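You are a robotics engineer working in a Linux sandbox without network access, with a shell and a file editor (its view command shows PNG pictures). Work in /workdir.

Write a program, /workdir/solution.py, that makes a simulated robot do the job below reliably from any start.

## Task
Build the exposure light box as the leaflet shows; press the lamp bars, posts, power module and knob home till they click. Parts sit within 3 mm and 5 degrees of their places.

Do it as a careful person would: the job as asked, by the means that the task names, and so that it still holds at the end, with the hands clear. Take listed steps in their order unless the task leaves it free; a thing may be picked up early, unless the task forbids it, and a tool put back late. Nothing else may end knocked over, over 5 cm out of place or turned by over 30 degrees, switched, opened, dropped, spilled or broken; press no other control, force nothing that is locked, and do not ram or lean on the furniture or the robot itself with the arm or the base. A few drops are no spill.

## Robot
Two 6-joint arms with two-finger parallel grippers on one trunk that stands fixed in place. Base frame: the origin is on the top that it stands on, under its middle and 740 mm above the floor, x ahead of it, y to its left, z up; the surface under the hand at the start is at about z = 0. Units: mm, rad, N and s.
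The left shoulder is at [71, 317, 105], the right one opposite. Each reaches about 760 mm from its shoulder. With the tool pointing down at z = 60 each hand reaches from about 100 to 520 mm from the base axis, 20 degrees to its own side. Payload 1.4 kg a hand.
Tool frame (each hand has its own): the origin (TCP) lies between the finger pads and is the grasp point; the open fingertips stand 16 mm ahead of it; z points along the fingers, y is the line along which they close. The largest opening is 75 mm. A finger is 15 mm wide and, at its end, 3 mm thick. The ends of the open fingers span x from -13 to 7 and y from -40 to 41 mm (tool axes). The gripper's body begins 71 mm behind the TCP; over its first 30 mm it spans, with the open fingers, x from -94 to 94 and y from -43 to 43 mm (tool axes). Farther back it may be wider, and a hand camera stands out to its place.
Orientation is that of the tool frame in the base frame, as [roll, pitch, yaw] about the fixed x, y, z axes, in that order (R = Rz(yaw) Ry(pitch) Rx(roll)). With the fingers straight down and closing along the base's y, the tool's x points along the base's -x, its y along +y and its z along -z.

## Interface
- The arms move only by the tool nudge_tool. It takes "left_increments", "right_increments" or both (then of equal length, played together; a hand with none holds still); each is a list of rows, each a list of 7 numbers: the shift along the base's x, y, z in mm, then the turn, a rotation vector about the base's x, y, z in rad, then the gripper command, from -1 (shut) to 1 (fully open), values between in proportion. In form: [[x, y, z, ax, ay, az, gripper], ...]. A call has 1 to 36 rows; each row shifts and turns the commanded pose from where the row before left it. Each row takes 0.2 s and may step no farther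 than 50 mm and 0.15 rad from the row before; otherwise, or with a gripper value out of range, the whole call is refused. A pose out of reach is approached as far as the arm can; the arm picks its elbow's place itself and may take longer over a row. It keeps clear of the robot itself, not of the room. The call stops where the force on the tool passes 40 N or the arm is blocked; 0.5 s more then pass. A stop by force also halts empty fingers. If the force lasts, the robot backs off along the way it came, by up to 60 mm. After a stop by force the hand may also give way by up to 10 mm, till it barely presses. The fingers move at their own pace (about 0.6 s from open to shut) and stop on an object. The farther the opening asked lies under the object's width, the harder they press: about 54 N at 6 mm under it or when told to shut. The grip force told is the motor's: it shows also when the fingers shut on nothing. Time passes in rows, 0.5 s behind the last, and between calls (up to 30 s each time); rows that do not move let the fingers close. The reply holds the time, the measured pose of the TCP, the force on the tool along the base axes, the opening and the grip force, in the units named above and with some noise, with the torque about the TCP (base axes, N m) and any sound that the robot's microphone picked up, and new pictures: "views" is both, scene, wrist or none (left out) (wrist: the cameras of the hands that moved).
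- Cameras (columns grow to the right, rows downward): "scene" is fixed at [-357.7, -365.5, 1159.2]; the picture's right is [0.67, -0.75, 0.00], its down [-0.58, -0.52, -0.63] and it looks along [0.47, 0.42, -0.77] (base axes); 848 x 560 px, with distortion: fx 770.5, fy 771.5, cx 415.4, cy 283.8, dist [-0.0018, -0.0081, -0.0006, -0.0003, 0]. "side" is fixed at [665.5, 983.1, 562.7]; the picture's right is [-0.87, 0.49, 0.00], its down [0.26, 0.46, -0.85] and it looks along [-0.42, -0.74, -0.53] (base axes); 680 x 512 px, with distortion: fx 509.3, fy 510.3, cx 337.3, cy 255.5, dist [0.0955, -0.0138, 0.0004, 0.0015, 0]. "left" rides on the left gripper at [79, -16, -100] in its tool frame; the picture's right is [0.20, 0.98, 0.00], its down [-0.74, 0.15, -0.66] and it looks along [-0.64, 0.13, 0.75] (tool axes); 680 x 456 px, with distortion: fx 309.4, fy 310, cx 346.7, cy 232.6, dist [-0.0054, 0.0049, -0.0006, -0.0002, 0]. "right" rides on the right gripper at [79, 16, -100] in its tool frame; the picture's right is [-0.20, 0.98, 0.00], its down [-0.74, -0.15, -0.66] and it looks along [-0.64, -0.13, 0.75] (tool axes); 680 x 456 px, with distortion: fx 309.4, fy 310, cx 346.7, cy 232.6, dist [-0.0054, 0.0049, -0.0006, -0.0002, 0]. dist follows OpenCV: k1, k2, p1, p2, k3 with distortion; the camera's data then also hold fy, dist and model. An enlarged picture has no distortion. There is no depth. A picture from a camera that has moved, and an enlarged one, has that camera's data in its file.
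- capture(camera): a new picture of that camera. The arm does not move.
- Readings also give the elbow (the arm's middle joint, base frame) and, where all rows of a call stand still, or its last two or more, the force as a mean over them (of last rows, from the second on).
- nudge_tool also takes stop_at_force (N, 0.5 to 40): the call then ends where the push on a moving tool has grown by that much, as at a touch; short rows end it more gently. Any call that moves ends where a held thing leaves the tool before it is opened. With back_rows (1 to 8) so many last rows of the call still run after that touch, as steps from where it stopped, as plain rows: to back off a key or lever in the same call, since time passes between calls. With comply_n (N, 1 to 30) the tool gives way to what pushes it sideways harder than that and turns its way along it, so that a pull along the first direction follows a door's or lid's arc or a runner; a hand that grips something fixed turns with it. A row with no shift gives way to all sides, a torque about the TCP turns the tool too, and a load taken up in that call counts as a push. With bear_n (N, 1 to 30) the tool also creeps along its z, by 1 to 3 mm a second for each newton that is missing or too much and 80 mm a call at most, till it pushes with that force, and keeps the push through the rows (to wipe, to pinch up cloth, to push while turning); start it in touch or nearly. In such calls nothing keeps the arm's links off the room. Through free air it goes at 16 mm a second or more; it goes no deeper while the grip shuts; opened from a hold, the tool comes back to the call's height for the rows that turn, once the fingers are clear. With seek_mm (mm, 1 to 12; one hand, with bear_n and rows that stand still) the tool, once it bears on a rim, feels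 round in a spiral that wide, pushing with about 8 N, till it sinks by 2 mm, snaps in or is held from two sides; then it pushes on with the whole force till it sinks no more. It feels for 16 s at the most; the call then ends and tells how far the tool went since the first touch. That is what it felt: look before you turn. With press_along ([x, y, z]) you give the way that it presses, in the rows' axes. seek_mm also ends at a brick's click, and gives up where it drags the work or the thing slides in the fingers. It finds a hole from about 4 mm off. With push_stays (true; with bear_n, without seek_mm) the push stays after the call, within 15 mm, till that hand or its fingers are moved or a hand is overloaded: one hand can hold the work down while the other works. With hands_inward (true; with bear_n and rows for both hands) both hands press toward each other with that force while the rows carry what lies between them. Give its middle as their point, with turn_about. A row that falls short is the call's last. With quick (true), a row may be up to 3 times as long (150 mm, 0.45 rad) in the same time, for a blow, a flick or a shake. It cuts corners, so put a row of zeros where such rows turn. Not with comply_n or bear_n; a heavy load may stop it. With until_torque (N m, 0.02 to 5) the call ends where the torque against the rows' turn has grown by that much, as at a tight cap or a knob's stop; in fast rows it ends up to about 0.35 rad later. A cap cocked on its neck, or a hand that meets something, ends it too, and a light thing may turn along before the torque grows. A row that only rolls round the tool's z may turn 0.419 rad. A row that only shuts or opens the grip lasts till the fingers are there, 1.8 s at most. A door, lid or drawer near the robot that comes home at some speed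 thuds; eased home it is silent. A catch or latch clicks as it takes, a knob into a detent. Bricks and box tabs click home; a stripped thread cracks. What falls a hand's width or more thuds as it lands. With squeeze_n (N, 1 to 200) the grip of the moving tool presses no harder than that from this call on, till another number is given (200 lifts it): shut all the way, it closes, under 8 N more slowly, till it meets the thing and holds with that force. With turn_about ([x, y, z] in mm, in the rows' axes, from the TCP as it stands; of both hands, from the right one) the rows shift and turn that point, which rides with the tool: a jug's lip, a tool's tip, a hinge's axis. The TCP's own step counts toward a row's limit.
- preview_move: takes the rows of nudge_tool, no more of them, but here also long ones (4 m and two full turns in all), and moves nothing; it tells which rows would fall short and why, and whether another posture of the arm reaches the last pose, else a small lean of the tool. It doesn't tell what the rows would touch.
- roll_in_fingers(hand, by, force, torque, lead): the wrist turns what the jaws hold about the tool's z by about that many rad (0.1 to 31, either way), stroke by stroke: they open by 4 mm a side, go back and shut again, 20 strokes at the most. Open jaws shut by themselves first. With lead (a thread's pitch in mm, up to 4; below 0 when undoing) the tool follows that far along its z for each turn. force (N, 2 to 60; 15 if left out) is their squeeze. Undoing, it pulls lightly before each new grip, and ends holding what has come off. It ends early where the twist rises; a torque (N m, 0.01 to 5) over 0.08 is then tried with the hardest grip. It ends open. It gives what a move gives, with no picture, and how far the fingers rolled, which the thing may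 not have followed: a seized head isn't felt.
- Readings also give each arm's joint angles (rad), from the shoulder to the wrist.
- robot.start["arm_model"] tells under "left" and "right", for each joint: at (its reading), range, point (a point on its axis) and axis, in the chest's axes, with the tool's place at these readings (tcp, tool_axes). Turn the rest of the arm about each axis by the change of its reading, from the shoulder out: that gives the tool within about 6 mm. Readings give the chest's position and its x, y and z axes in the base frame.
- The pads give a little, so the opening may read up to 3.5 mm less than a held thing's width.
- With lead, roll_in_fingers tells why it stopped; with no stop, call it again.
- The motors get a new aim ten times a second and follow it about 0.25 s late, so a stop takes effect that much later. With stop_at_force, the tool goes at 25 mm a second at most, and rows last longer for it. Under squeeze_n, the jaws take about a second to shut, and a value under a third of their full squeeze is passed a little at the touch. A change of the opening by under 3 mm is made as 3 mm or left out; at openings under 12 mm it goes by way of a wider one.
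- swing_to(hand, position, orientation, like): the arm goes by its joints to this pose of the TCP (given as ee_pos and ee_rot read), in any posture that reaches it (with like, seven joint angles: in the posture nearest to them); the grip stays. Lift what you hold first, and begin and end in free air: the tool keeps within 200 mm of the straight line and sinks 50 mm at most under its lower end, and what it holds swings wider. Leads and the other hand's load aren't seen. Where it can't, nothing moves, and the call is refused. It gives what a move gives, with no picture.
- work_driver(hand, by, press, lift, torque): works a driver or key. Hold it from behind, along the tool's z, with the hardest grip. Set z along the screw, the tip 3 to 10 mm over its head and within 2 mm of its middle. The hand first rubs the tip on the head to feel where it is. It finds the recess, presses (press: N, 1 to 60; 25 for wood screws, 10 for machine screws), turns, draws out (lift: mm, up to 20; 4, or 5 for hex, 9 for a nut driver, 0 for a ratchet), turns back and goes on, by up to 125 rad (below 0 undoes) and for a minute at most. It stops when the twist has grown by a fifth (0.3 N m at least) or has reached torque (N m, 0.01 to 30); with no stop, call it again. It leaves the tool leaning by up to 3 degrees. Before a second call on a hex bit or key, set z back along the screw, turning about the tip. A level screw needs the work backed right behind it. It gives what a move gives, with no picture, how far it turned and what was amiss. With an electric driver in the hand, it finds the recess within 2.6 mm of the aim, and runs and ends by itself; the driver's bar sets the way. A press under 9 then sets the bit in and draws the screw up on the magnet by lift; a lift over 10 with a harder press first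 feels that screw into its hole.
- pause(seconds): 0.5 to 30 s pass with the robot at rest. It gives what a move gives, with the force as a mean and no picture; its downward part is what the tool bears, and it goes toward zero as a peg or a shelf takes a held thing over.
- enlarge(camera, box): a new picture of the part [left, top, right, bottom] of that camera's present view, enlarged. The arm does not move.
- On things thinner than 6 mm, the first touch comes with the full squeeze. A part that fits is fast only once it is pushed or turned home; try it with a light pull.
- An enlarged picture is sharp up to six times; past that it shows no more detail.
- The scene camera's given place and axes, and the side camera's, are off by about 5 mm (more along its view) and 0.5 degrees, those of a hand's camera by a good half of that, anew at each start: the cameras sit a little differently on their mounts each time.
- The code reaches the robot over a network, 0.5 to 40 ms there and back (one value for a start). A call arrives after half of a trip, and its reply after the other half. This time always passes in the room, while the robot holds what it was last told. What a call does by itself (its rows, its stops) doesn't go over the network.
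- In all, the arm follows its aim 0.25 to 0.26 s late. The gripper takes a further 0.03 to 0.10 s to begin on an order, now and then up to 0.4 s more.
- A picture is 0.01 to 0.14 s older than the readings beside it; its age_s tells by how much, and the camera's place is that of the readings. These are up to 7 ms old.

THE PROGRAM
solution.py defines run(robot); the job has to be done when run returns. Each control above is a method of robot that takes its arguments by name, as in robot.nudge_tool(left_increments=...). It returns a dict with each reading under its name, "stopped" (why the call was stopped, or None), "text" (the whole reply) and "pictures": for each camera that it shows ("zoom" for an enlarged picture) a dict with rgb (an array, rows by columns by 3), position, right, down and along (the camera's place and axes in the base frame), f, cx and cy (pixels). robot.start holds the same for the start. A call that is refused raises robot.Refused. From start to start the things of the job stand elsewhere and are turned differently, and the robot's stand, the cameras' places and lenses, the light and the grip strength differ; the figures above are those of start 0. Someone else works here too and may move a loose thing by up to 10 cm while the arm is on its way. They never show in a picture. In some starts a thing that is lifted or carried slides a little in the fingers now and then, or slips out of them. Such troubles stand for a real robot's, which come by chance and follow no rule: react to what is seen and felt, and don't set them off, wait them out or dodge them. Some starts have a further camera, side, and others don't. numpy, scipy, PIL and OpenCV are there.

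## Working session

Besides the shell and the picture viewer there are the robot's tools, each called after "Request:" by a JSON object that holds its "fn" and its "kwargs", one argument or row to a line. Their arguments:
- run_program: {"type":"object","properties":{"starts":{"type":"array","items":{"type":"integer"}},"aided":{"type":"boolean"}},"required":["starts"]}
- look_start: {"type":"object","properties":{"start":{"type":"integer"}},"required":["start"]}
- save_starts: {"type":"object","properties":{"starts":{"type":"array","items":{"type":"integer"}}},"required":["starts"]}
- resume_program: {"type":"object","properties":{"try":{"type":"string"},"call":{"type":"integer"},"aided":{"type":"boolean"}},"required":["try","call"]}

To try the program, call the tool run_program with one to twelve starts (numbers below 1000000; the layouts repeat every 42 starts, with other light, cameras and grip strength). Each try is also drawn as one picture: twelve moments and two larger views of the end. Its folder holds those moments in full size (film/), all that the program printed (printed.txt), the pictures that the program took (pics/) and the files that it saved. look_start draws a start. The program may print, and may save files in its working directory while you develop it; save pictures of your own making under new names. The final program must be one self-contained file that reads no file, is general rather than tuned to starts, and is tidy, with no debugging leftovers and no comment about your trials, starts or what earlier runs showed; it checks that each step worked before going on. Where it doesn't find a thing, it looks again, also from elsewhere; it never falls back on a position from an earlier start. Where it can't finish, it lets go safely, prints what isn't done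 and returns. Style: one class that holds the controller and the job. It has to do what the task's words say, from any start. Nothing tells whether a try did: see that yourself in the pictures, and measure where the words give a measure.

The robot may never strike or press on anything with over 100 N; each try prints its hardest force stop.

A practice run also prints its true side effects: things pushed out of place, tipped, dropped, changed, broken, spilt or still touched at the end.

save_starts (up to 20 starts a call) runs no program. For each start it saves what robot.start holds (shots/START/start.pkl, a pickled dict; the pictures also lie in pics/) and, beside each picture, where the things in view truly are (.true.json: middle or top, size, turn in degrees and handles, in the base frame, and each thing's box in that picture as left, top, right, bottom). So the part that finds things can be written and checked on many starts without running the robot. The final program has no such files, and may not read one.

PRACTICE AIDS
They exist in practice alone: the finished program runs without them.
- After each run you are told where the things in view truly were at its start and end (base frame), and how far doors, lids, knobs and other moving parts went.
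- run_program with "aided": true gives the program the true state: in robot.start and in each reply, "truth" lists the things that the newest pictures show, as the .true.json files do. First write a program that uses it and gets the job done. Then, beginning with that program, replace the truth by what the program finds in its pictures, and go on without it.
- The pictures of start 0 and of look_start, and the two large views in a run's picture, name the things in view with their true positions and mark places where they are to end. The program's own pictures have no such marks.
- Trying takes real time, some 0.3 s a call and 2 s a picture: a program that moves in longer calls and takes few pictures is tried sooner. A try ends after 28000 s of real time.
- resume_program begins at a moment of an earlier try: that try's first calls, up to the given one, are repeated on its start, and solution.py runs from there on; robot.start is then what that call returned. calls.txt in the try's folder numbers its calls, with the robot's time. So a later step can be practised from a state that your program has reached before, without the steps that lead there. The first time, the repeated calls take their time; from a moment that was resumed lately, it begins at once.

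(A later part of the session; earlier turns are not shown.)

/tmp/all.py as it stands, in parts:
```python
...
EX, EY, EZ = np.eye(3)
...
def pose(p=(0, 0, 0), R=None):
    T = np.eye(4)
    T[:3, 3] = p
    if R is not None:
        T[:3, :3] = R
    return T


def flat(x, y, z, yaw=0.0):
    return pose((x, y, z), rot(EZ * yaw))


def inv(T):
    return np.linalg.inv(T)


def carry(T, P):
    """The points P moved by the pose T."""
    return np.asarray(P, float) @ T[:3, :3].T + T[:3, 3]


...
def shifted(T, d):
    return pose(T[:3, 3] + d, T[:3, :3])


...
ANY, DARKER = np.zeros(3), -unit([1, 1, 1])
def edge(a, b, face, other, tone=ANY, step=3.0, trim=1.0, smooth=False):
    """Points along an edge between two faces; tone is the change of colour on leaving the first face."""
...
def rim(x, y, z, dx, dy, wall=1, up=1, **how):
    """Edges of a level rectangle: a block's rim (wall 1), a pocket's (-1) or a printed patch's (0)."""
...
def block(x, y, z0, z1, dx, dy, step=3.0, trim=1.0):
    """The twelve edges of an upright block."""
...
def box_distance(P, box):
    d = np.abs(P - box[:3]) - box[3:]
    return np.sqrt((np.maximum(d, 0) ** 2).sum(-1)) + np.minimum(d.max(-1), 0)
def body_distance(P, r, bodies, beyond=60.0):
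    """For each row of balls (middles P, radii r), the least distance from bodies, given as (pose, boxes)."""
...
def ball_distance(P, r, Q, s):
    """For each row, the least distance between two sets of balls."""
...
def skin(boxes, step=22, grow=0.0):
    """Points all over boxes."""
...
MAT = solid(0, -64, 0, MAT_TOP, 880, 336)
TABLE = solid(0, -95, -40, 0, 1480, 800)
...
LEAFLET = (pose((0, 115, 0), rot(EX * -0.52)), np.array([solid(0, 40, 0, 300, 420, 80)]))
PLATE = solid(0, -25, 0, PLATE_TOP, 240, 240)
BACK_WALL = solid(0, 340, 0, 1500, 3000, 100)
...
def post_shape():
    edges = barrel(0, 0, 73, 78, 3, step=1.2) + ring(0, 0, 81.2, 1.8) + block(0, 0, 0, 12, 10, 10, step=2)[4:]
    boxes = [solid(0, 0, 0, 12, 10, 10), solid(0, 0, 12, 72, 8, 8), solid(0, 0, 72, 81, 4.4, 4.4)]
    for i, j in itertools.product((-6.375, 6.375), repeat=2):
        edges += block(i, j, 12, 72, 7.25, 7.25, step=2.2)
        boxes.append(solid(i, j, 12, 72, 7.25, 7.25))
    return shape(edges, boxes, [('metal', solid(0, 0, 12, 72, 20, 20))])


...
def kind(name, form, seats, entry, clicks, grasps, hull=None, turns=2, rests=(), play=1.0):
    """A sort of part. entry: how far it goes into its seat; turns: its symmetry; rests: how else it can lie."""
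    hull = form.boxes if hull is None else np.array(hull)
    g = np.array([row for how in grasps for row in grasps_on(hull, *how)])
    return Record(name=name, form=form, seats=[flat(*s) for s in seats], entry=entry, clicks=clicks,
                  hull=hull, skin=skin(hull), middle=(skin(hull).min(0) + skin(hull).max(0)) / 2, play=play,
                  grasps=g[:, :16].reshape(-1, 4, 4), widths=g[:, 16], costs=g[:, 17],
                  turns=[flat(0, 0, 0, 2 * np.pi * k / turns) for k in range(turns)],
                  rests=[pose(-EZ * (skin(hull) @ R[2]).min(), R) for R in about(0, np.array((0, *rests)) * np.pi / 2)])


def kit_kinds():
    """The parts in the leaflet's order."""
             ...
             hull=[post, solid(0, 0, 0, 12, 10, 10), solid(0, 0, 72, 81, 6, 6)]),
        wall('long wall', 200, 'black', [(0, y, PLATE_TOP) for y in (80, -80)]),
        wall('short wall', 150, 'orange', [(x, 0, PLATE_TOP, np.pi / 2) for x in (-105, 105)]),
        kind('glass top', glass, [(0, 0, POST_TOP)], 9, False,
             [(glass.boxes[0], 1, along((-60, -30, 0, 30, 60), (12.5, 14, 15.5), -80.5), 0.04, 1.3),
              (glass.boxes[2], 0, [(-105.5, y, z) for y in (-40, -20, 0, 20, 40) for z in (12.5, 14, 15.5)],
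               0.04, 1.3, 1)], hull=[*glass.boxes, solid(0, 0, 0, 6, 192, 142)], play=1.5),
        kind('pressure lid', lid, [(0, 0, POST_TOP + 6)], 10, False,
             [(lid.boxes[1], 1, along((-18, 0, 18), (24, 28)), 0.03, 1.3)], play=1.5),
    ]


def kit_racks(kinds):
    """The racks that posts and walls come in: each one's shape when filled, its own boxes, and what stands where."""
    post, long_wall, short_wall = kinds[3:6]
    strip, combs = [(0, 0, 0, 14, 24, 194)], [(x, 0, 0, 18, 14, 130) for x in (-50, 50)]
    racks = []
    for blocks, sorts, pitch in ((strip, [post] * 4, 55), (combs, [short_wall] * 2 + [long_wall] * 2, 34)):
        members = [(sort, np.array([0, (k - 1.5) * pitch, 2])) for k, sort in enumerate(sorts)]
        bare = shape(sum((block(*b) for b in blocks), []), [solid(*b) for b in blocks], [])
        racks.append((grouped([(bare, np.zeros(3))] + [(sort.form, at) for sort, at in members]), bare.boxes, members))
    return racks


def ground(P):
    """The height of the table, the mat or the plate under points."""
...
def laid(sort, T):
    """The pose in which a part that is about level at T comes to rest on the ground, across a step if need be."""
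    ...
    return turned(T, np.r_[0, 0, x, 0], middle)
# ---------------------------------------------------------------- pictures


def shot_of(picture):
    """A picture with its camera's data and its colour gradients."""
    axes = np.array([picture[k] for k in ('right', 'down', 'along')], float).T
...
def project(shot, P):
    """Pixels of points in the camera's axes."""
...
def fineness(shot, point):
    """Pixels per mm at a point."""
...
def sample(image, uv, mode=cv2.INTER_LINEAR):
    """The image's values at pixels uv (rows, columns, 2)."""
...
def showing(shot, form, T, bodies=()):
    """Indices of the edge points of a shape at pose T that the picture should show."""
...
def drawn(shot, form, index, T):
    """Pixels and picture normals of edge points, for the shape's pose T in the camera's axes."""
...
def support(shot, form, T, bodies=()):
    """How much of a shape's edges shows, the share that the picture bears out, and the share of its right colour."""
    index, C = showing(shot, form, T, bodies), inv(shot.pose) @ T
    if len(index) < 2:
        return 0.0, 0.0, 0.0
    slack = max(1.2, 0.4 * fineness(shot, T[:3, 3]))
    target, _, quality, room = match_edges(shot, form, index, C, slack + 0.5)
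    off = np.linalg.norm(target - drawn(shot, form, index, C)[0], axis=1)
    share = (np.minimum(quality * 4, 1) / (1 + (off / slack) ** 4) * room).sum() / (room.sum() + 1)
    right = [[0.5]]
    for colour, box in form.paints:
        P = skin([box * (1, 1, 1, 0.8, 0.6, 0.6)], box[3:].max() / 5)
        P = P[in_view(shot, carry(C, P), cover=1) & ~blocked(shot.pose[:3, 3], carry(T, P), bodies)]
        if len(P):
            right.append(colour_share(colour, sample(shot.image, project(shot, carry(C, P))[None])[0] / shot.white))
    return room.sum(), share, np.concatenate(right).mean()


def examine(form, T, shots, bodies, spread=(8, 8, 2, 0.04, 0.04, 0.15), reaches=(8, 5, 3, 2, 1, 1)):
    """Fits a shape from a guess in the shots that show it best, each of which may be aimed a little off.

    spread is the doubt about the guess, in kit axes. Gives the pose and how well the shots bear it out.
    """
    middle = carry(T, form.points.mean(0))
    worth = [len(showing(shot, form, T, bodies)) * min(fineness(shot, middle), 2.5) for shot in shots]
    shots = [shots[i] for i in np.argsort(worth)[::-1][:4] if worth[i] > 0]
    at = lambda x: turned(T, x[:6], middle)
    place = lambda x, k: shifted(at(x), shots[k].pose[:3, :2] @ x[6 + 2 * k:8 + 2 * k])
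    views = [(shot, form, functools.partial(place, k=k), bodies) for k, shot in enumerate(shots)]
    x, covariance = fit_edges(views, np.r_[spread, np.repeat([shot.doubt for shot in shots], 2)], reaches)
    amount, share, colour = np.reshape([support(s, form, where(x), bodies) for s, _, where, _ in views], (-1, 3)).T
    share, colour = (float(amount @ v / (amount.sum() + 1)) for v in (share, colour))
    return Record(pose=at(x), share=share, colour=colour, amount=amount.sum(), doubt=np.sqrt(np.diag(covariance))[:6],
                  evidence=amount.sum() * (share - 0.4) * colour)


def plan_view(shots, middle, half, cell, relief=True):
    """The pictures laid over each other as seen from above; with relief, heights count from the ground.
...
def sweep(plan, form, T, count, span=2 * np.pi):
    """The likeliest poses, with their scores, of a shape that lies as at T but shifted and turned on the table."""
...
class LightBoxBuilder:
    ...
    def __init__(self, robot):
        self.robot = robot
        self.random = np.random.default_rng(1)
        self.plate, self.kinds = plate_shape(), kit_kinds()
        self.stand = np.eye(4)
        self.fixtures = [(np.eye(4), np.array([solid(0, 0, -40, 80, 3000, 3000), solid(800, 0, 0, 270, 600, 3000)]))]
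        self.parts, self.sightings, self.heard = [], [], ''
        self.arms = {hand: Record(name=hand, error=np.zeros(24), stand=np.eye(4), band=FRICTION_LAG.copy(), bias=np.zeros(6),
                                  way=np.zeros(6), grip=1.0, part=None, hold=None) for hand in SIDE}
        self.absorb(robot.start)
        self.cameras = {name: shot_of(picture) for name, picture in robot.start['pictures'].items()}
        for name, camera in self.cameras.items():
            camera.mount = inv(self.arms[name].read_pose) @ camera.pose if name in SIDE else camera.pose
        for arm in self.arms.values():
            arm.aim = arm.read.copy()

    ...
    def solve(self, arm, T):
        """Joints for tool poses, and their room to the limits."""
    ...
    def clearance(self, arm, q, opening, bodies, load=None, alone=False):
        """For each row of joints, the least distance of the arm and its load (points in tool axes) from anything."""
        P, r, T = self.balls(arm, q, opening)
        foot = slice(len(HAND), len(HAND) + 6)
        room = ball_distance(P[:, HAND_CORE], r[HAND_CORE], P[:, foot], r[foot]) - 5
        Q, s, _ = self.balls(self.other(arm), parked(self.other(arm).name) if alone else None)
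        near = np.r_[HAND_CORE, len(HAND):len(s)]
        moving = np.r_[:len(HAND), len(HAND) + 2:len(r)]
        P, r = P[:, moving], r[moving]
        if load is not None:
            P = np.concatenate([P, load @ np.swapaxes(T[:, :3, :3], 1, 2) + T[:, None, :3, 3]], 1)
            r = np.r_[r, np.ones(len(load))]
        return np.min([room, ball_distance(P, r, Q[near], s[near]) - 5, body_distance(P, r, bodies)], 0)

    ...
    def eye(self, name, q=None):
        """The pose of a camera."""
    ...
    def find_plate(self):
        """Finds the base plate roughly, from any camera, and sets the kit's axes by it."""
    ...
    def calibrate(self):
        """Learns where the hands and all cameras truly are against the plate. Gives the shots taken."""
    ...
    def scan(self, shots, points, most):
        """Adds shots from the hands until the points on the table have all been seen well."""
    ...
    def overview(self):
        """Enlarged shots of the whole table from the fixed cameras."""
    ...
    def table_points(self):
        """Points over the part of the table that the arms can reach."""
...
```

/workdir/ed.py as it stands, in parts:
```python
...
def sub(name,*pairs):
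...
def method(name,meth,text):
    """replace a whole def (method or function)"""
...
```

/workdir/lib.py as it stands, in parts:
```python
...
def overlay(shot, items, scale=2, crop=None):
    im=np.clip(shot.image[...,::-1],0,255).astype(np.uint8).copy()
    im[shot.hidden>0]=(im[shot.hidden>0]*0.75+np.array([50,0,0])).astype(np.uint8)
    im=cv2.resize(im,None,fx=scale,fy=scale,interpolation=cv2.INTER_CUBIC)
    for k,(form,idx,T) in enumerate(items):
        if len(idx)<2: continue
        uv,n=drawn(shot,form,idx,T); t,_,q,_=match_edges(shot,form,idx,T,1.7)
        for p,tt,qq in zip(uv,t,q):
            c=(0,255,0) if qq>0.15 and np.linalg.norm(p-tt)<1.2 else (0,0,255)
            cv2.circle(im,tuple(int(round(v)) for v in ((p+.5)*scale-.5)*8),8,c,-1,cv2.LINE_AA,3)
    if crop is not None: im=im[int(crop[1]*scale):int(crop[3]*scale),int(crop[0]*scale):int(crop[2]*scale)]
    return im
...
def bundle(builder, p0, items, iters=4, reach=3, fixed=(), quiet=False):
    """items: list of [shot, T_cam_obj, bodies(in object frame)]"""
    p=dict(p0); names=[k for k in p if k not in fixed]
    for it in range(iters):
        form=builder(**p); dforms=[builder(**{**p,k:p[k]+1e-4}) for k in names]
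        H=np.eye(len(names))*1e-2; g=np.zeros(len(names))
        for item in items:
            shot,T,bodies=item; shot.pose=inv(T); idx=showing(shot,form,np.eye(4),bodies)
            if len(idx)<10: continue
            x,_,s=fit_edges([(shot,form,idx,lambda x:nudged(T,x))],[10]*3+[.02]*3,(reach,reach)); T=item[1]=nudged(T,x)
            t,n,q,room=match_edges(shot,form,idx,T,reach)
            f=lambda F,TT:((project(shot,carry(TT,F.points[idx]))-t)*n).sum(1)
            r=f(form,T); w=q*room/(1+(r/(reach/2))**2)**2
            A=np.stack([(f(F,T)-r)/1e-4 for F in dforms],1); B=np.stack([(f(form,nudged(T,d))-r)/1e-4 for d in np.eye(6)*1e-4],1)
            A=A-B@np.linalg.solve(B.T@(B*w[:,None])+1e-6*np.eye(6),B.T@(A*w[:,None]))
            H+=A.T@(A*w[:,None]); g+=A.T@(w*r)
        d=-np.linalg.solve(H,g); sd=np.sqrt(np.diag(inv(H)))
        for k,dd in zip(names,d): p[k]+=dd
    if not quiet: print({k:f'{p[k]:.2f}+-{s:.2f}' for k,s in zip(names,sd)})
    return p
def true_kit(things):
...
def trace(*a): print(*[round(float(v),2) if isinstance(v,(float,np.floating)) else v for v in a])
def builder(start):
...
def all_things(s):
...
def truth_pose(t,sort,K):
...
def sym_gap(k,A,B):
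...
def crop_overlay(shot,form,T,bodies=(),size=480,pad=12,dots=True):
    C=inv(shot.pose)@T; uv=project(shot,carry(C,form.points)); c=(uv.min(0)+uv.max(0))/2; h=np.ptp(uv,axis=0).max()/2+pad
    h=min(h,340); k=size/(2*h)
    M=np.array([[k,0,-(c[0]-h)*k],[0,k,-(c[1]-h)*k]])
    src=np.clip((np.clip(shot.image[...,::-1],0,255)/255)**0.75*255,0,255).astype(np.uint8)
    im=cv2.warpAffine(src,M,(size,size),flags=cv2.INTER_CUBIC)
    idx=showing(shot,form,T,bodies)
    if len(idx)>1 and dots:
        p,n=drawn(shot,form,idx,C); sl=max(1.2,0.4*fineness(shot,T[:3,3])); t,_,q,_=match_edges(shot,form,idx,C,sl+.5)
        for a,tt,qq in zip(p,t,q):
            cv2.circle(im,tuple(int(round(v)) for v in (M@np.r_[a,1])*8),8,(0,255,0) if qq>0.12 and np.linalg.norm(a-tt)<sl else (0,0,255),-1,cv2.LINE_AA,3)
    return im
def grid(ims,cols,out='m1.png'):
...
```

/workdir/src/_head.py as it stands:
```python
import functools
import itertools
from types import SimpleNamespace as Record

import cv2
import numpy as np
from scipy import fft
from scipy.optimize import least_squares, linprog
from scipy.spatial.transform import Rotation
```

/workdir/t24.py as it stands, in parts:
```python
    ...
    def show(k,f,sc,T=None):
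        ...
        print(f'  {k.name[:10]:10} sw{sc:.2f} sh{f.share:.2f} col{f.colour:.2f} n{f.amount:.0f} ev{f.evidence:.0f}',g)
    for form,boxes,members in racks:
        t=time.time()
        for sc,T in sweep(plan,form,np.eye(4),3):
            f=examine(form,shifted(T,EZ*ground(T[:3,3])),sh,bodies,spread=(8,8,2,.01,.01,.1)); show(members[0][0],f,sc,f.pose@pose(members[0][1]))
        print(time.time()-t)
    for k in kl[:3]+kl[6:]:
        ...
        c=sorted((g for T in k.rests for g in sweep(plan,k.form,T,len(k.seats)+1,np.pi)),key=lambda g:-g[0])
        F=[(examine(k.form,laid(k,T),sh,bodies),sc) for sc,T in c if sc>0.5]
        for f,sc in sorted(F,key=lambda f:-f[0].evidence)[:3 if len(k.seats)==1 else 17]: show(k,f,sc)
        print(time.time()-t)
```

View /workdir/m1.png

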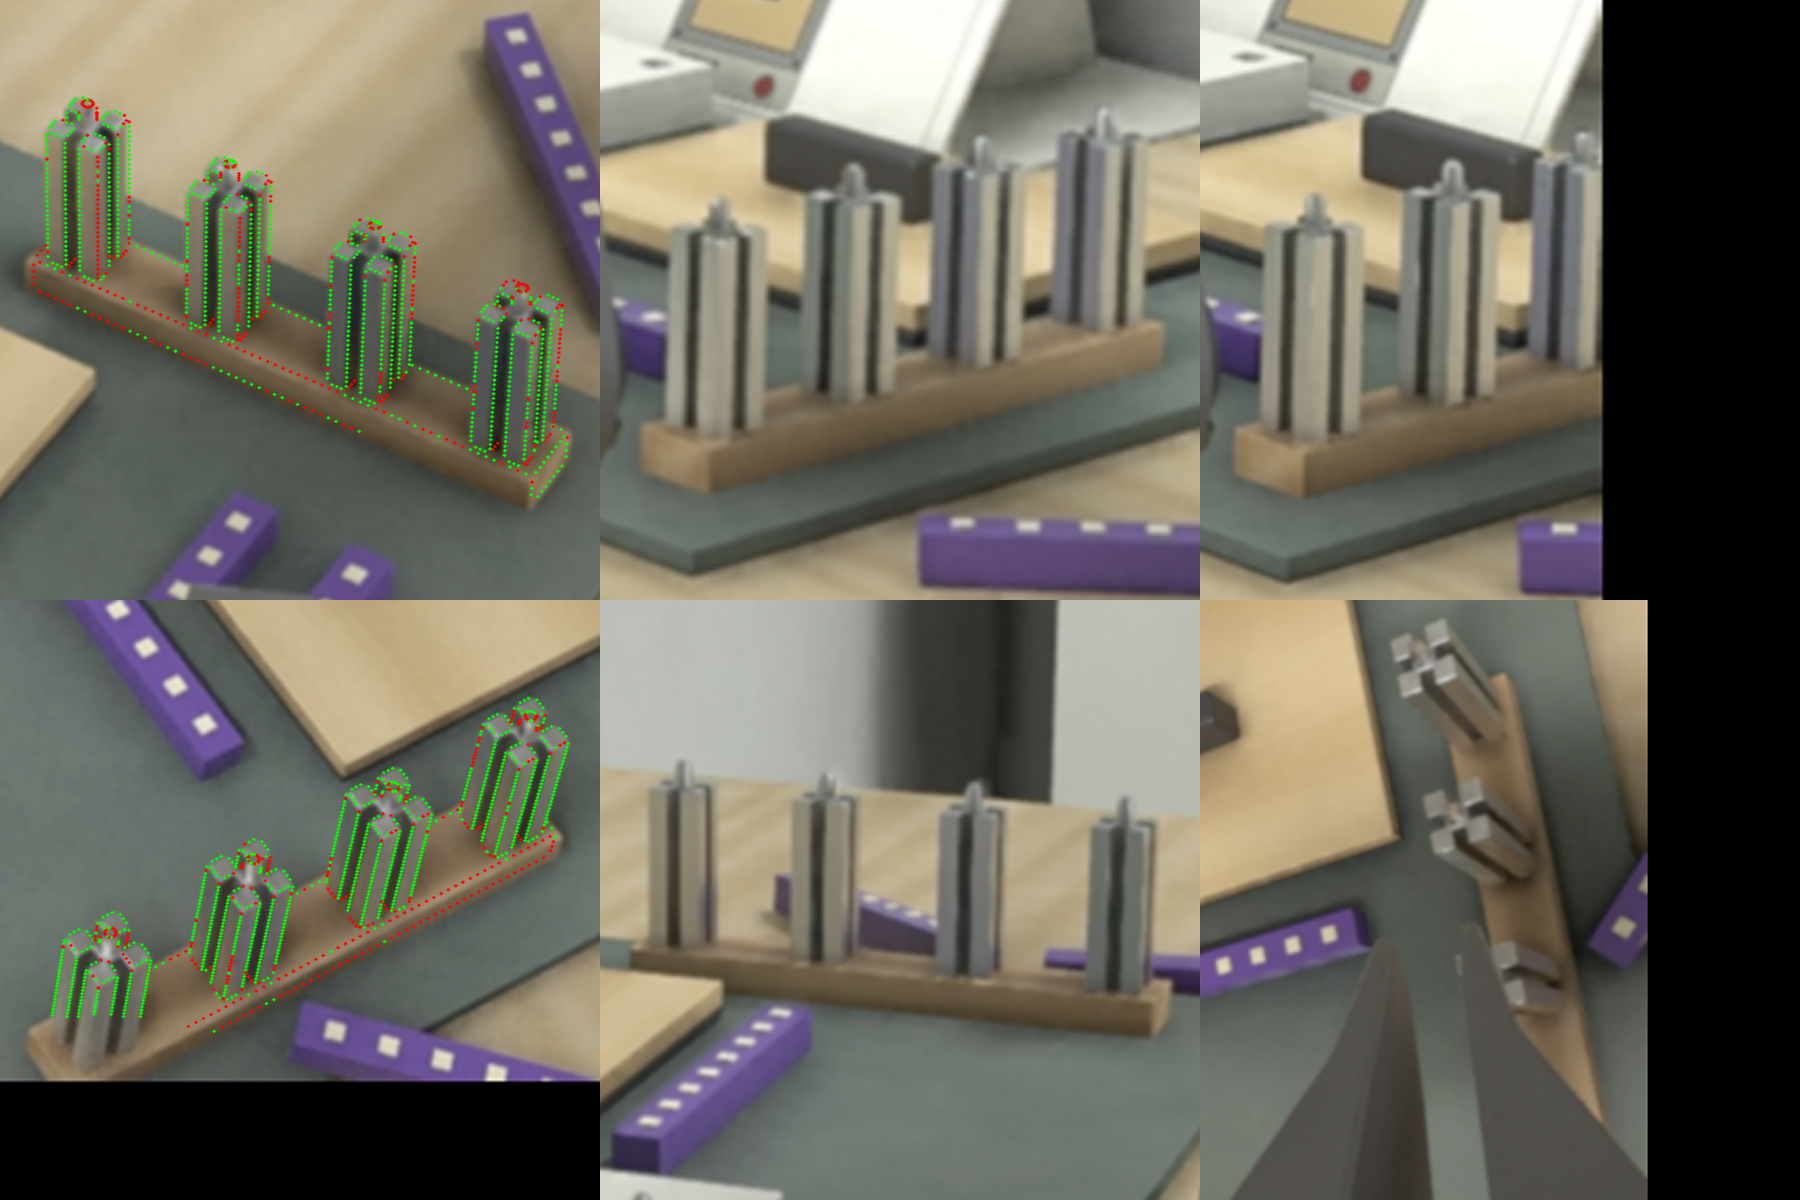

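```bash
cd /workdir && python3 - <<'E'
from ed import *
method('d_vision','match_edges','''
def edge_profiles(shot, form, index, C, reach):
    """How clearly an edge of the right direction lies at each pixel across the edge points, up to reach pixels off.

    Also gives the exact offsets of those edges, and how much each point counts, which is less where they crowd.
    """
    uv, normal = drawn(shot, form, index, C)
    steps = np.arange(-np.ceil(reach) - 1, np.ceil(reach) + 2)
    at = uv[:, None] + steps[:, None] * normal[:, None]
    gx, gy = sample(shot.gx, at, cv2.INTER_CUBIC), sample(shot.gy, at, cv2.INTER_CUBIC)
    nx, ny = normal[:, :1, None], normal[:, 1:, None]
    across, along = gx * nx + gy * ny, gy * nx - gx * ny
    tone = form.tone[index]
    strength = np.where(tone.any(1)[:, None], (across * tone[:, None]).sum(2), np.linalg.norm(across, axis=2))
    clean = np.maximum(strength - 1.2 * np.linalg.norm(along, axis=2) - 1.2 * shot.noise, 0)[:, 1:-1]
    low, mid, high = strength[:, :-2], strength[:, 1:-1], strength[:, 2:]
    offsets = steps[1:-1] + np.clip(0.5 * (high - low) / np.maximum(2 * mid - low - high, 1e-6), -1, 1)
    spacing = np.linalg.norm(np.diff(uv, axis=0), axis=1)
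    return (clean / (clean + 4 * shot.noise + 2) * (mid >= low) * (mid > high), offsets,
            np.minimum(np.r_[spacing, 5], np.r_[5, spacing]).clip(0, 5) / 5)


def match_edges(shot, form, index, C, reach):
    """For each edge point, the offset and the clearness of the best picture edge within reach, and its weight."""
    clear, offsets, room = edge_profiles(shot, form, index, C, reach)
    best = np.arange(len(index)), (clear * np.exp(-0.7 * (offsets / reach) ** 2)).argmax(1)
    return offsets[best], clear[best], room


def linearised(views, x):
    """For each view that shows its shape: what to match, its pixels per mm, and how far its edges move with x.

    A view is (shot, shape, function from the unknowns x to the shape's pose, bodies that may hide it).
    """
    for shot, form, place, bodies in views:
        back, T = inv(shot.pose), place(x)
        index = showing(shot, form, T, bodies)
        if len(index) > 1:
            uv, normal = drawn(shot, form, index, back @ T)
            near = np.array([back @ place(x + d) for d in np.eye(len(x)) * 1e-4])
            P = form.points[index] @ np.swapaxes(near[:, :3, :3], 1, 2) + near[:, None, :3, 3]
            slopes = ((project(shot, P) - uv) * normal).sum(2).T / 1e-4
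            yield (shot, form, index, back @ T), shot.focal[0] / np.linalg.norm(P[0].mean(0)), slopes


def hunt(views, spread):
    """The unknowns, anywhere within about twice their spread, that put most edges of the shapes on picture edges."""
    random, tables = np.random.default_rng(0), []
    for match, _, slopes in linearised(views, np.zeros(len(spread))):
        reach = int(np.clip(2.5 * np.linalg.norm(slopes * spread, axis=1).max(), 3, 150))
        clear, _, room = edge_profiles(*match, reach)
        some = random.permutation(len(room))[:350]
        votes = np.minimum(3 * clear[some], 1) * room[some, None] * len(room) / len(some)
        tables.append((np.float32(votes), np.float32(slopes[some] * spread), reach))
    best = np.zeros((1, len(spread)), np.float32)
    for scatter, keep in ((1.2, 40), (0.3, 12), (0.12, 4), (0.05, 1)):
        tries = best[random.integers(len(best), size=1200)] + scatter * random.normal(size=(1200, len(spread)))
        tries = np.vstack([best, np.float32(tries)])
        score = -0.5 * (tries ** 2).sum(1)
        for votes, slopes, reach in tables:
            width = 2 * int(max(1, reach * scatter / 25)) + 1
            votes = cv2.blur(cv2.dilate(votes, np.ones((1, width))), (width, 1))
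            at = np.clip(tries @ slopes.T + reach + 0.5, 0, 2 * reach).astype(int)
            score += votes[np.arange(len(votes)), at].sum(1)
        best = tries[np.argsort(-score)[:keep]]
    return best[0] * spread
''')
method('d_vision','fit_edges','''
def fit_edges(views, spread, reaches, x=0):
    """Fits unknowns x, of the given spread about zero, to picture edges within each reach (mm) in turn.

    Gives x and its covariance.
    """
    information = prior = np.diag(np.asarray(spread, float) ** -2)
    x = x + np.zeros(len(prior))
    for reach in reaches:
        rows = []
        for match, scale, slopes in linearised(views, x):
            pixels = max(2.0, reach * scale)
            offset, clear, room = match_edges(*match, pixels)
            rows.append(np.c_[offset, clear * room, np.full(len(room), pixels), slopes])
        if rows:
            (offset, weight, pixels), J, step = np.vstack(rows).T[:3], np.vstack(rows)[:, 3:], 0 * x
            for narrowing in np.geomspace(1, 6, 5):
                miss = (J @ step - offset) / np.maximum(pixels / narrowing, 0.5)
                w = weight / (1 + miss ** 2) ** 2 / np.maximum(1.0, pixels / 3) ** 2
                information = J.T @ (J * w[:, None]) + prior
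                step = np.linalg.solve(information, J.T @ (w * offset) - prior @ x)
            x = x + step
    return x, inv(information)
''')
sub('d_vision',"""    target, _, quality, room = match_edges(shot, form, index, C, slack + 0.5)
    off = np.linalg.norm(target - drawn(shot, form, index, C)[0], axis=1)
    share = (np.minimum(quality * 4, 1) / (1 + (off / slack) ** 4)""","""    offset, clear, room = match_edges(shot, form, index, C, slack + 0.5)
    share = (np.minimum(clear * 4, 1) / (1 + (offset / slack) ** 4)""",
", spread=(8, 8, 2, 0.04, 0.04, 0.15), reaches=(8, 5, 3, 2, 1, 1)):",", spread):",
"    x, covariance = fit_edges(views, np.r_[spread, np.repeat([shot.doubt for shot in shots], 2)], reaches)",
"    spread = np.r_[spread, np.repeat([shot.doubt for shot in shots], 2)]\n    x, covariance = fit_edges(views, spread, (2.5, 1.5, 1, 0.5), hunt(views, spread))",
"(share - 0.4)","(share - 0.25)")
sub('c_kit',"(0, 0, 0, 14, 24, 194)","(0, 0, 0, 14, 28, 197)",
"""        edges += block(i, j, 12, 72, 7.25, 7.25, step=2.2)
""","""        edges += block(i, j, 12, 72, 7.25, 7.25, step=2.2)[:8]
        a, b = EX * np.sign(i), EY * np.sign(j)
        for at, face, other, tone in ((10 * (a + b), a, b, ANY), (10 * a + 2.75 * b, a, -b, DARKER),
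                                      (10 * b + 2.75 * a, b, -a, DARKER)):
            up = np.cross(face, other) * 30
            edges.append(edge(at + EZ * 42 - up, at + EZ * 42 + up, face, other, tone, 2.2))
""")
sub('lib.py',"t,_,q,_=match_edges(shot,form,idx,C,sl+.5)","t,q,_=match_edges(shot,form,idx,C,sl+.5)","np.linalg.norm(a-tt)<sl","abs(tt)<sl")
sub('t24.py',"spread=(8,8,2,.01,.01,.1)","(6,6,1.5,.005,.005,.04)","laid(k,T),sh,bodies)","laid(k,T),sh,bodies,(5,5,1.5,.03,.03,.1))","sweep(plan,form,np.eye(4),3)","sweep(plan,form,np.eye(4),8)","    for form,boxes,members in racks:\n        t=time.time()","    for form,boxes,members in racks:\n        t=time.time(); F=[]","show(members[0][0],f,sc,f.pose@pose(members[0][1]))\n","F.append((f,sc))\n        for f,sc in sorted(F,key=lambda f:-f[0].evidence)[:2]: show(members[0][0],f,sc,f.pose@pose(members[0][1]))\n","[:3 if len(k.seats)==1 else 17]","[:2 if len(k.seats)==1 else 7]")
E
python3 - <<'E'
from lib import *
# check the tone convention: along == cross(face, other) for rims
e=np.vstack(rim(0,0,0,10,10)); print(np.einsum('ij,ij->i',np.cross(e[:,6:9],e[:,9:12]),e[:,3:6]))
E
python3 t24.py 2 14 23
```

```text
[1. 1. 1. 1. 1. 1. 1. 1. 1. 1. 1. 1.]
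  corner pos sw0.82 sh0.82 col0.89 n1705 ev870 [ 0.7  1.3 -1.1  0.   0.   0.4]
  corner pos sw0.75 sh0.20 col0.75 n1323 ev-49 [-588.2  100.     1.5   -0.    -0.     0.3]
6.856778144836426
  short wall sw1.10 sh0.84 col0.96 n1519 ev861 [ 0.1 -0.8 -0.1  0.2  0.2  0.4]
  short wall sw1.00 sh0.84 col0.96 n1510 ev860 [-0.9 -1.6 -0.1  0.2 -0.   0.3]
4.327052593231201
  lamp bar   sw1.38 sh0.76 col0.87 n401 ev176 [ 0.4  0.3  0.6  1.6 -0.1  0.3]
  lamp bar   sw1.37 sh0.74 col0.90 n388 ev171 [ 0.4 -0.3  0.6  1.  -0.1  0.4]
  lamp bar   sw1.55 sh0.86 col0.87 n310 ev163 [   0.1    0.2    0.8 -178.4    0.6   -0.1]
  lamp bar   sw1.53 sh0.83 col0.90 n304 ev160 [   0.3   -0.3    0.6 -179.1    0.5   -0.1]
  lamp bar   sw1.03 sh0.65 col0.70 n489 ev136 [ 1.3 -0.3  0.1  0.1  2.5  0.3]
  lamp bar   sw1.42 sh0.65 col0.87 n379 ev133 [-0.  -0.6  0.7 91.6 -0.4  0.4]
  lamp bar   sw1.15 sh0.72 col0.70 n402 ev131 [   1.4   -0.3    0.1   27.2 -174.5  -17.5]
2.7334704399108887
  power modu sw0.83 sh0.78 col0.59 n555 ev172 [ 0.1 -1.2  1.   0.5 -0.8  0.6]
  power modu sw0.84 sh0.78 col0.59 n555 ev172 [ 0.3 -1.4  0.7  0.5 -0.9  0.6]
2.489325523376465
  timer knob sw1.77 sh0.93 col0.99 n120 ev81 [ 1.1 -0.5  0.1  0.8  1.   6.9]
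  timer knob sw1.61 sh0.61 col0.99 n140 ev51 [  -0.3   -0.8   -0.   143.5 -108.2    0. ]
1.202347993850708
  glass top  sw1.53 sh0.85 col0.88 n1326 ev702 [-0.  -0.4  0.3 -0.  -0.   0.4]
  glass top  sw0.80 sh0.55 col0.46 n1170 ev162 [-32.6   0.9  -1.4   0.4   0.    0.4]
1.2721037864685059
  pressure l sw1.36 sh0.88 col0.77 n802 ev388 [-0.2 -0.6  0.5  0.   0.   0.3]
  pressure l sw0.78 sh0.45 col0.26 n631 ev33 [-556.1 -190.4   -3.6    0.2   -0.1    0.3]
1.5133073329925537
  corner pos sw0.63 sh0.83 col0.87 n1478 ev740 [ 1.9 -0.9  0.3  0.  -0.  -0.4]
  corner pos sw0.63 sh0.17 col0.31 n1312 ev-31 [ 110.1 -255.5   -7.6   -0.    -0.1   -3.4]
5.712761878967285
  short wall sw1.00 sh0.76 col0.88 n1739 ev778 [-0.4 -0.4 -1.1  0.1 -0.1 -0.5]
  short wall sw0.61 sh0.54 col0.52 n1694 ev256 [ -0.3 -34.5  -1.    0.3  -0.1  -0.5]
3.6091115474700928
  lamp bar   sw1.23 sh0.72 col0.97 n432 ev197 [ 2.  -0.8  1.3 -0.   0.1 -0. ]
  lamp bar   sw1.30 sh0.77 col0.96 n370 ev184 [  2.3  -1.2   1.4 -76.3 -46.8  -0.1]
  lamp bar   sw1.31 sh0.75 col0.90 n405 ev183 [ 4.  -0.3  0.8  1.   0.9 -0.5]
  lamp bar   sw1.37 sh0.77 col0.97 n356 ev180 [   2.1   -0.8    1.3   93.9 -153.4    0.1]
  lamp bar   sw1.46 sh0.84 col0.90 n324 ev174 [   3.9   -0.3    0.8 -123.6 -129.1   -0.1]
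  lamp bar   sw1.37 sh0.80 col0.87 n358 ev173 [-0.  -0.1  1.1  1.6  0.  -0.4]
  lamp bar   sw1.31 sh0.65 col0.98 n421 ev164 [ 0.8  0.2  0.9 77.3 47.6  0.2]
2.524993896484375
  power modu sw1.28 sh0.86 col1.00 n677 ev410 [ 0.3 -1.   0.5  0.2  0.  -0.4]
  power modu sw1.61 sh0.84 col0.99 n331 ev193 [   0.4   -1.     0.5 -179.7   -0.8    0.1]
2.7387728691101074
  timer knob sw1.01 sh0.77 col0.98 n98 ev50 [  0.5  -0.   -0.2  -0.1   0.4 168.8]
  timer knob sw1.01 sh0.63 col0.90 n102 ev35 [  2.2   0.1   0.1   0.1  -0.  -16.8]
1.4210243225097656
  glass top  sw1.40 sh0.85 col0.78 n1371 ev641 [ 0.1 -1.   0.1 -0.1  0.  -0.5]
  glass top  sw0.74 sh0.59 col0.54 n1376 ev249 [-21.7  -3.5   2.3  -0.4   0.2  -0.4]
1.49411940574646
  pressure l sw1.39 sh0.84 col0.75 n638 ev282 [ 0.3 -0.9  0.7 -0.   0.  -0.4]
  pressure l sw0.70 sh0.34 col0.12 n783 ev8 [-555.3 -188.1   -0.7    4.4    2.1    0.5]
1.386981725692749
  corner pos sw0.75 sh0.76 col0.94 n1619 ev770 [ 0.9 -1.8  0.4 -0.   0.1 -0. ]
  corner pos sw0.76 sh0.20 col0.90 n824 ev-39 [-416.1 -307.4   -8.2   -0.1    0.1   -0.7]
4.9429850578308105
  short wall sw1.14 sh0.76 col0.84 n1134 ev490 [-2.  -1.9 -0.5 -0.1 -0.  -0.1]
  short wall sw1.06 sh0.76 col0.84 n1133 ev485 [-1.7 -1.8 -0.4 -0.1 -0.  -0.1]
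3.68568754196167
  lamp bar   sw1.13 sh0.71 col0.85 n340 ev134 [  1.3  -0.7   2.1 -58.2  70.1   4.8]
  lamp bar   sw1.34 sh0.75 col0.83 n307 ev127 [-0.  -0.3  0.6  0.5  0.  -0. ]
  lamp bar   sw1.21 sh0.76 col0.88 n272 ev122 [   2.2   -1.5    2.  -114.9  137.9   10. ]
  lamp bar   sw1.51 sh0.85 col0.83 n234 ev117 [  -0.    -0.3    0.6 -179.5   -0.3    0. ]
  lamp bar   sw1.33 sh0.66 col0.80 n350 ev114 [-0.2 -0.4  0.9  1.5 -0.1 -0.1]
  lamp bar   sw0.97 sh0.67 col0.76 n354 ev113 [ 0.7 -1.9  1.4 -0.   0.2 -0.2]
  lamp bar   sw1.16 sh0.65 col0.88 n314 ev109 [  2.3  -1.4   1.9  57.8 -69.5  -5.3]
2.614269256591797
  power modu sw0.97 sh0.83 col0.98 n319 ev182 [ 1.5 -1.4  0.6 -0.4  0.4 -0.5]
  power modu sw1.34 sh0.78 col0.98 n159 ev83 [   1.1   -1.5    0.6  135.1 -117.9    0.1]
2.5001306533813477
  timer knob sw1.72 sh0.88 col0.99 n91 ev56 [ 1.3 -0.9  0.4  0.4  0.9 -0.9]
  timer knob sw1.55 sh0.71 col0.99 n106 ev48 [  1.6  -0.3   0.  -79.  160.4  -0. ]
1.3571994304656982
  glass top  sw1.38 sh0.86 col0.96 n1043 ev604 [-0.6 -0.6  0.4  0.  -0.  -0.1]
  glass top  sw0.71 sh0.59 col0.56 n1061 ev206 [24.8 24.8  0.1 -0.3 -0.3 89.8]
1.439969778060913
  pressure l sw1.48 sh0.87 col0.88 n727 ev394 [ 0.  -0.8  0.7  0.   0.  -0.1]
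  pressure l sw0.75 sh0.38 col0.57 n491 ev37 [-513.5 -185.    -0.3   -1.6    0.9    4.2]
1.350311517715454
```

```bash
cd /workdir && python3 - <<'E'
from ed import *
sub('d_vision',"(share - 0.25) * colour)","(share - 0.25) * min(colour, 0.55))")
sub('c_kit',"""            edges.append(edge(at + EZ * 42 - up""","""            edges.append(edge(at + EZ * 42 - up""",
"turns=[flat(0, 0, 0, 2 * np.pi * k / turns) for k in range(turns)]","turns=np.array([flat(0, 0, 0, 2 * np.pi * k / turns) for k in range(turns)])",
"((strip, [post] * 4, 55), (combs, [short_wall] * 2 + [long_wall] * 2, 34))","((combs, [short_wall] * 2 + [long_wall] * 2, 34), (strip, [post] * 4, 55))",
"""[(lid.boxes[1], 1, along((-18, 0, 18), (24, 28)), 0.03, 1.3)], play""","""[(lid.boxes[1], 1, along((-18, 0, 18), (24, 28)), 0.03, 1.3),
              (lid.boxes[1], 0, along((0,), (23, 26)), 0.03, 1.3, 0.8)], play""")
open('src/o_find.py','w').write('''
    # ------------------------------------------------------------ finding the parts

    def vacant(self, form, T):
        """Whether a shape at pose T is on the table and runs into nothing that is known."""
        P = carry(T, skin(form.boxes, 12, -2))
        return (box_distance(T[:3, 3] * (1, 1, 0), np.array(TABLE)) < 1
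                and body_distance(P[P[:, 2] > ground(P) + 1][None], 0, self.bodies()).min(initial=0) > -0.5)

    def search(self, sort, plan, shots):
        """Gives poses to the parts of a sort that have none, as far as the shots show them."""
        missing = [part for part in self.parts if part.kind is sort and part.pose is None]
        guesses = [laid(sort, T) for rest in sort.rests * bool(missing)
                   for score, T in sweep(plan, sort.form, rest, len(sort.seats) + 2, np.pi) if score > 0.45]
        fits = [examine(sort.form, T, shots, self.bodies(), ROUGHLY) for T in guesses if self.vacant(sort.form, T)]
        for fit in sorted(fits, key=credit, reverse=True):
            if missing and convincing(fit) and self.vacant(sort.form, fit.pose):
                missing.pop().pose = fit.pose
                trace('found', sort.name, fit.share, fit.colour, fit.amount, fit.pose[:3, 3], fit.pose[2, :3])

    def search_rack(self, rack, plan, shots):
        """Finds a filled rack, and so its parts. Tells whether it did."""
        form, boxes, members = rack
        guesses = (shifted(T, EZ * ground(T[:3, 3])) for _, T in sweep(plan, form, np.eye(4), 60))
        for T in itertools.islice((T for T in guesses if self.vacant(form, T)), 10):
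            fit = examine(form, T, shots, self.bodies(), (6, 6, 1.5, 0.005, 0.005, 0.04))
            trace('rack', fit.share, fit.colour, fit.pose[:3, 3])
            if convincing(fit) and fit.colour > 0.62:
                self.fixtures.append((fit.pose, boxes))
                for sort, at in members:
                    next(p for p in self.parts if p.kind is sort and p.pose is None).pose = fit.pose @ pose(at)
                return True
        return False

    def survey(self):
        """Finds the plate, learns the robot's errors and finds the parts. Till then the hands keep above them all."""
        self.find_plate()
        self.headroom = 70
        shots, racks = self.calibrate(), kit_racks(self.kinds)
        for _ in range(3):
            shots = self.scan(shots + self.overview(), self.table_points(), 10)
            plan = plan_view(shots, (0, -130), (720, 380), 4)
            racked = [sort.name for rack in racks for sort, _ in rack[2]]
            for sort in self.kinds[::-1]:
                if sort.name not in racked:
                    self.search(sort, plan, shots)
            racks, shots = [rack for rack in racks if not self.search_rack(rack, plan, shots)], []
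            if all(part.pose is not None for part in self.parts):
                break
        self.headroom = 0
''')
sub('d_vision',"def examine(",'''def convincing(fit):
    return fit.share > 0.56 and fit.colour > 0.35 and fit.amount > 25


def credit(fit):
    """How well a fit is borne out; in doubt, a part is taken to stand upright."""
    return fit.evidence * (1.15 if fit.pose[2, 2] > 0.7 else 1)


def examine(''',"# ---------------------------------------------------------------- pictures\n","# ---------------------------------------------------------------- pictures\n\n# Doubts about a pose, as shifts and turns in kit axes.\nROUGHLY, CLOSELY = (5, 5, 1.5, 0.04, 0.04, 0.1), (2, 2, 1.5, 0.03, 0.03, 0.03)\n")
sub('m_class',"self.parts, self.sightings, self.heard = [], [], ''","self.parts = [Record(kind=sort, pose=None, seat=None) for sort in self.kinds for _ in sort.seats]\n        self.sightings, self.heard, self.headroom = [], '', 0",
"        return np.min([room, ball_distance(P, r, Q[near], s[near]) - 5, body_distance(P, r, bodies)], 0)",
"        return np.min([room, ball_distance(P, r, Q[near], s[near]) - 5, body_distance(P, r, bodies),\n                       (P[..., 2] - r).min(1) - self.headroom], 0)")
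E
cat >> lib.py <<'E'
def surveyed(s,run='011'):
    S,sh=survey(s,run); st,_=shots(s); b=builder(st); b.stand=S['stand']
    for k,a in S['arms'].items(): vars(b.arms[k]).update(a)
    b.fixtures=[(np.eye(4), np.array([box])) for box in (TABLE, MAT, BACK_WALL, PLATE)] + [LEAFLET]
    return b,sh
E
cat > t26.py <<'E'
from lib import *
import sys,time,lib
lib.trace=lambda *a:print(*a) if a[0]=='rack' or a[2]<0.68 else 0
for s in map(int,sys.argv[1:]):
    b,sh=surveyed(s); th=all_things(s); K=inv(true_kit(th)); kinds={k.name:k for k in b.kinds}
    true=[(kinds[t['name']],truth_pose(t,kinds[t['name']],K)) for t in th]
    t=time.time(); plan=plan_view(sh,(0,-130),(720,380),4)
    for k in (b.kinds[:3]+b.kinds[6:])[::-1]: b.search(k,plan,sh)
    for r in kit_racks(b.kinds): b.search_rack(r,plan,sh)
    print(s,time.time()-t)
    for p in b.parts:
        if p.pose is None: print('  MISSING',p.kind.name); continue
        g=min((sym_gap(k,A,p.pose) for k,A in true if k is p.kind),key=lambda g:np.linalg.norm(g[:3]))
        if np.linalg.norm(g)>3.5: print('  ',p.kind.name,g)
E
python3 t26.py 0 2 11 > /tmp/a & python3 t26.py 14 23 28; wait; cat /tmp/a
```

```text
rack 0.7976206470485553 0.9729026342121168 [-289.72 -160.89    9.47]
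rack 0.15989258556746994 0.3771794190559559 [-427.12  -15.03    6.23]
rack 0.13445388260932015 0.7475786833019007 [-361.26 -245.5    -0.78]
rack 0.18510669751271308 0.4346245199936556 [ 584.95 -437.21    2.69]
rack 0.8261607015088615 0.8689872301070775 [396.54 -94.7    9.79]
14 22.563361406326294
   lamp bar [ 3.9 -0.2  0.8  1.2  1.1 -0.5]
   timer knob [  0.5  -0.1  -0.2  -0.1   0.7 168.6]
found lamp bar 0.6706251391633337 0.7620937482177178 352.79279670552796 [ 305.32 -229.24   10.33] [-0. -0.  1.]
found lamp bar 0.6246419658828911 0.7652560626776561 381.34260809497835 [ 490.65 -162.57    3.61] [-0.06 -0.05  1.  ]
found lamp bar 0.6608628797512929 0.7864912605758718 343.18418975107477 [251.09 -76.51   9.23] [0.   0.03 1.  ]
rack 0.7867914960590361 0.8460877665142569 [-292.13 -162.22    8.92]
rack 0.18792048140515952 0.6604990560720211 [  20.46 -477.5    -2.61]
rack 0.18365547515820826 0.8253493823746175 [ -27.66 -484.49    0.02]
rack 0.20919320977962885 0.8893497136455624 [-103.41 -482.79    1.51]
rack 0.758572307232776 0.9354217853996413 [396.29 -95.54   9.8 ]
23 25.00734543800354
   lamp bar [ 3.6  0.4 -1.1  1.  -1.1 -0.4]
found lamp bar 0.6510992378213213 0.7391823980529507 355.99631556871157 [475.29 -62.08   5.85] [-0.07  0.1   0.99]
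found lamp bar 0.6623869782781937 0.7405756095686276 304.9595735319895 [ 251.75 -340.57    0.89] [-0.01 -0.04  1.  ]
rack 0.7927504117070517 0.9213827475255632 [-289.72 -160.24    8.85]
rack 0.8021441218526962 0.8896485660743696 [394.62 -94.31   8.54]
28 18.648621320724487
   lamp bar [-0.9  0.2  0.4  4.2  3.8 -0.7]
   lamp bar [  1.2  -0.2  -0.2  15.  -90.   -0.1]
   timer knob [-0.9 -0.5  0.2  0.6  1.1 -5.7]
found lamp bar 0.5651309576828504 0.7625755061172655 354.0284628363921 [ 467.57 -115.74    6.22] [-0.05 -0.14  0.99]
rack 0.7828333858702196 0.9396712048724427 [-290.6  -161.26    9.04]
rack 0.736540130231891 0.8857152634495629 [395.73 -95.22   8.48]
0 20.16404104232788
   lamp bar [-4.2 -0.9  1.9  1.2 -0.  -0.1]
   lamp bar [-2.9 -0.9  1.3  1.5 -0.  -0. ]
   timer knob [ 0.1  0.  -0.2  0.4  0.3  4.8]
found lamp bar 0.5701197445824032 0.7155175753591486 219.51817276058117 [474.61 -11.22  -0.65] [-0.01  0.05  1.  ]
rack 0.8430626134346314 0.955603652513635 [-290.04 -160.93    9.51]
rack 0.7664541233714339 0.8946780132961699 [395.68 -93.4    7.4 ]
2 23.36697506904602
   lamp bar [  2.1   0.9  -1.2  22.6 -90.2  -0.2]
   lamp bar [ 2.8 -0.8 -1.2 -0.1  2.   0.1]
   timer knob [ 1.1 -0.5  0.1  1.   1.2  6.6]
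found lamp bar 0.643798437194062 0.7864111130503312 321.0325089194871 [ 485.54 -173.09   18.06] [-0.05  0.05 -1.  ]
rack 0.8071703199006037 0.922027629899287 [-289.88 -160.6     9.15]
rack 0.8092597272323246 0.8846341038838863 [396.59 -94.15   7.74]
11 19.45238947868347
   lamp bar [  -1.5    5.3   -1.6 -109.4  140.6    9.6]
   timer knob [ 0.1 -1.3  0.1  0.2  1.   3.5]
```

```bash
cd /workdir && cat > t25.py <<'E'
from lib import *
kl=kit_kinds(); form=kl[0].form; ims=[]
for s in (0,11):
    S,sh=survey(s); th=all_things(s); K=inv(true_kit(th))
    T=max((truth_pose(t,kl[0],K) for t in th if t['name']=='lamp bar'),key=lambda T:T[0,3])
    f=examine(form,T,sh,[],ROUGHLY); print(f.share)
    worth=[len(showing(shot, form, T)) * min(fineness(shot, T[:3,3]), 2.5) for shot in sh]
    for i in np.argsort(worth)[::-1][:4]:
        g=examine(form,f.pose,[sh[i]],[],CLOSELY); print(g.share,fineness(sh[i],T[:3,3])); ims.append(crop_overlay(sh[i],form,g.pose,size=450))
grid(ims,4)
E
python3 t25.py
```

```text
0.5641797498759906
0.47277055355342656 0.9283599616300001
0.4347568345001013 0.6710931940981557
0.6264481266607191 0.562181392206325
0.7437735026737112 0.7341097913015551
0.6391844496830508
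0.6653667849083647 1.0802532136516185
0.5630635769645127 0.8848239052393082
0.47024277205155124 0.7396921422086512
0.8303027035383896 0.6617143547051688
```

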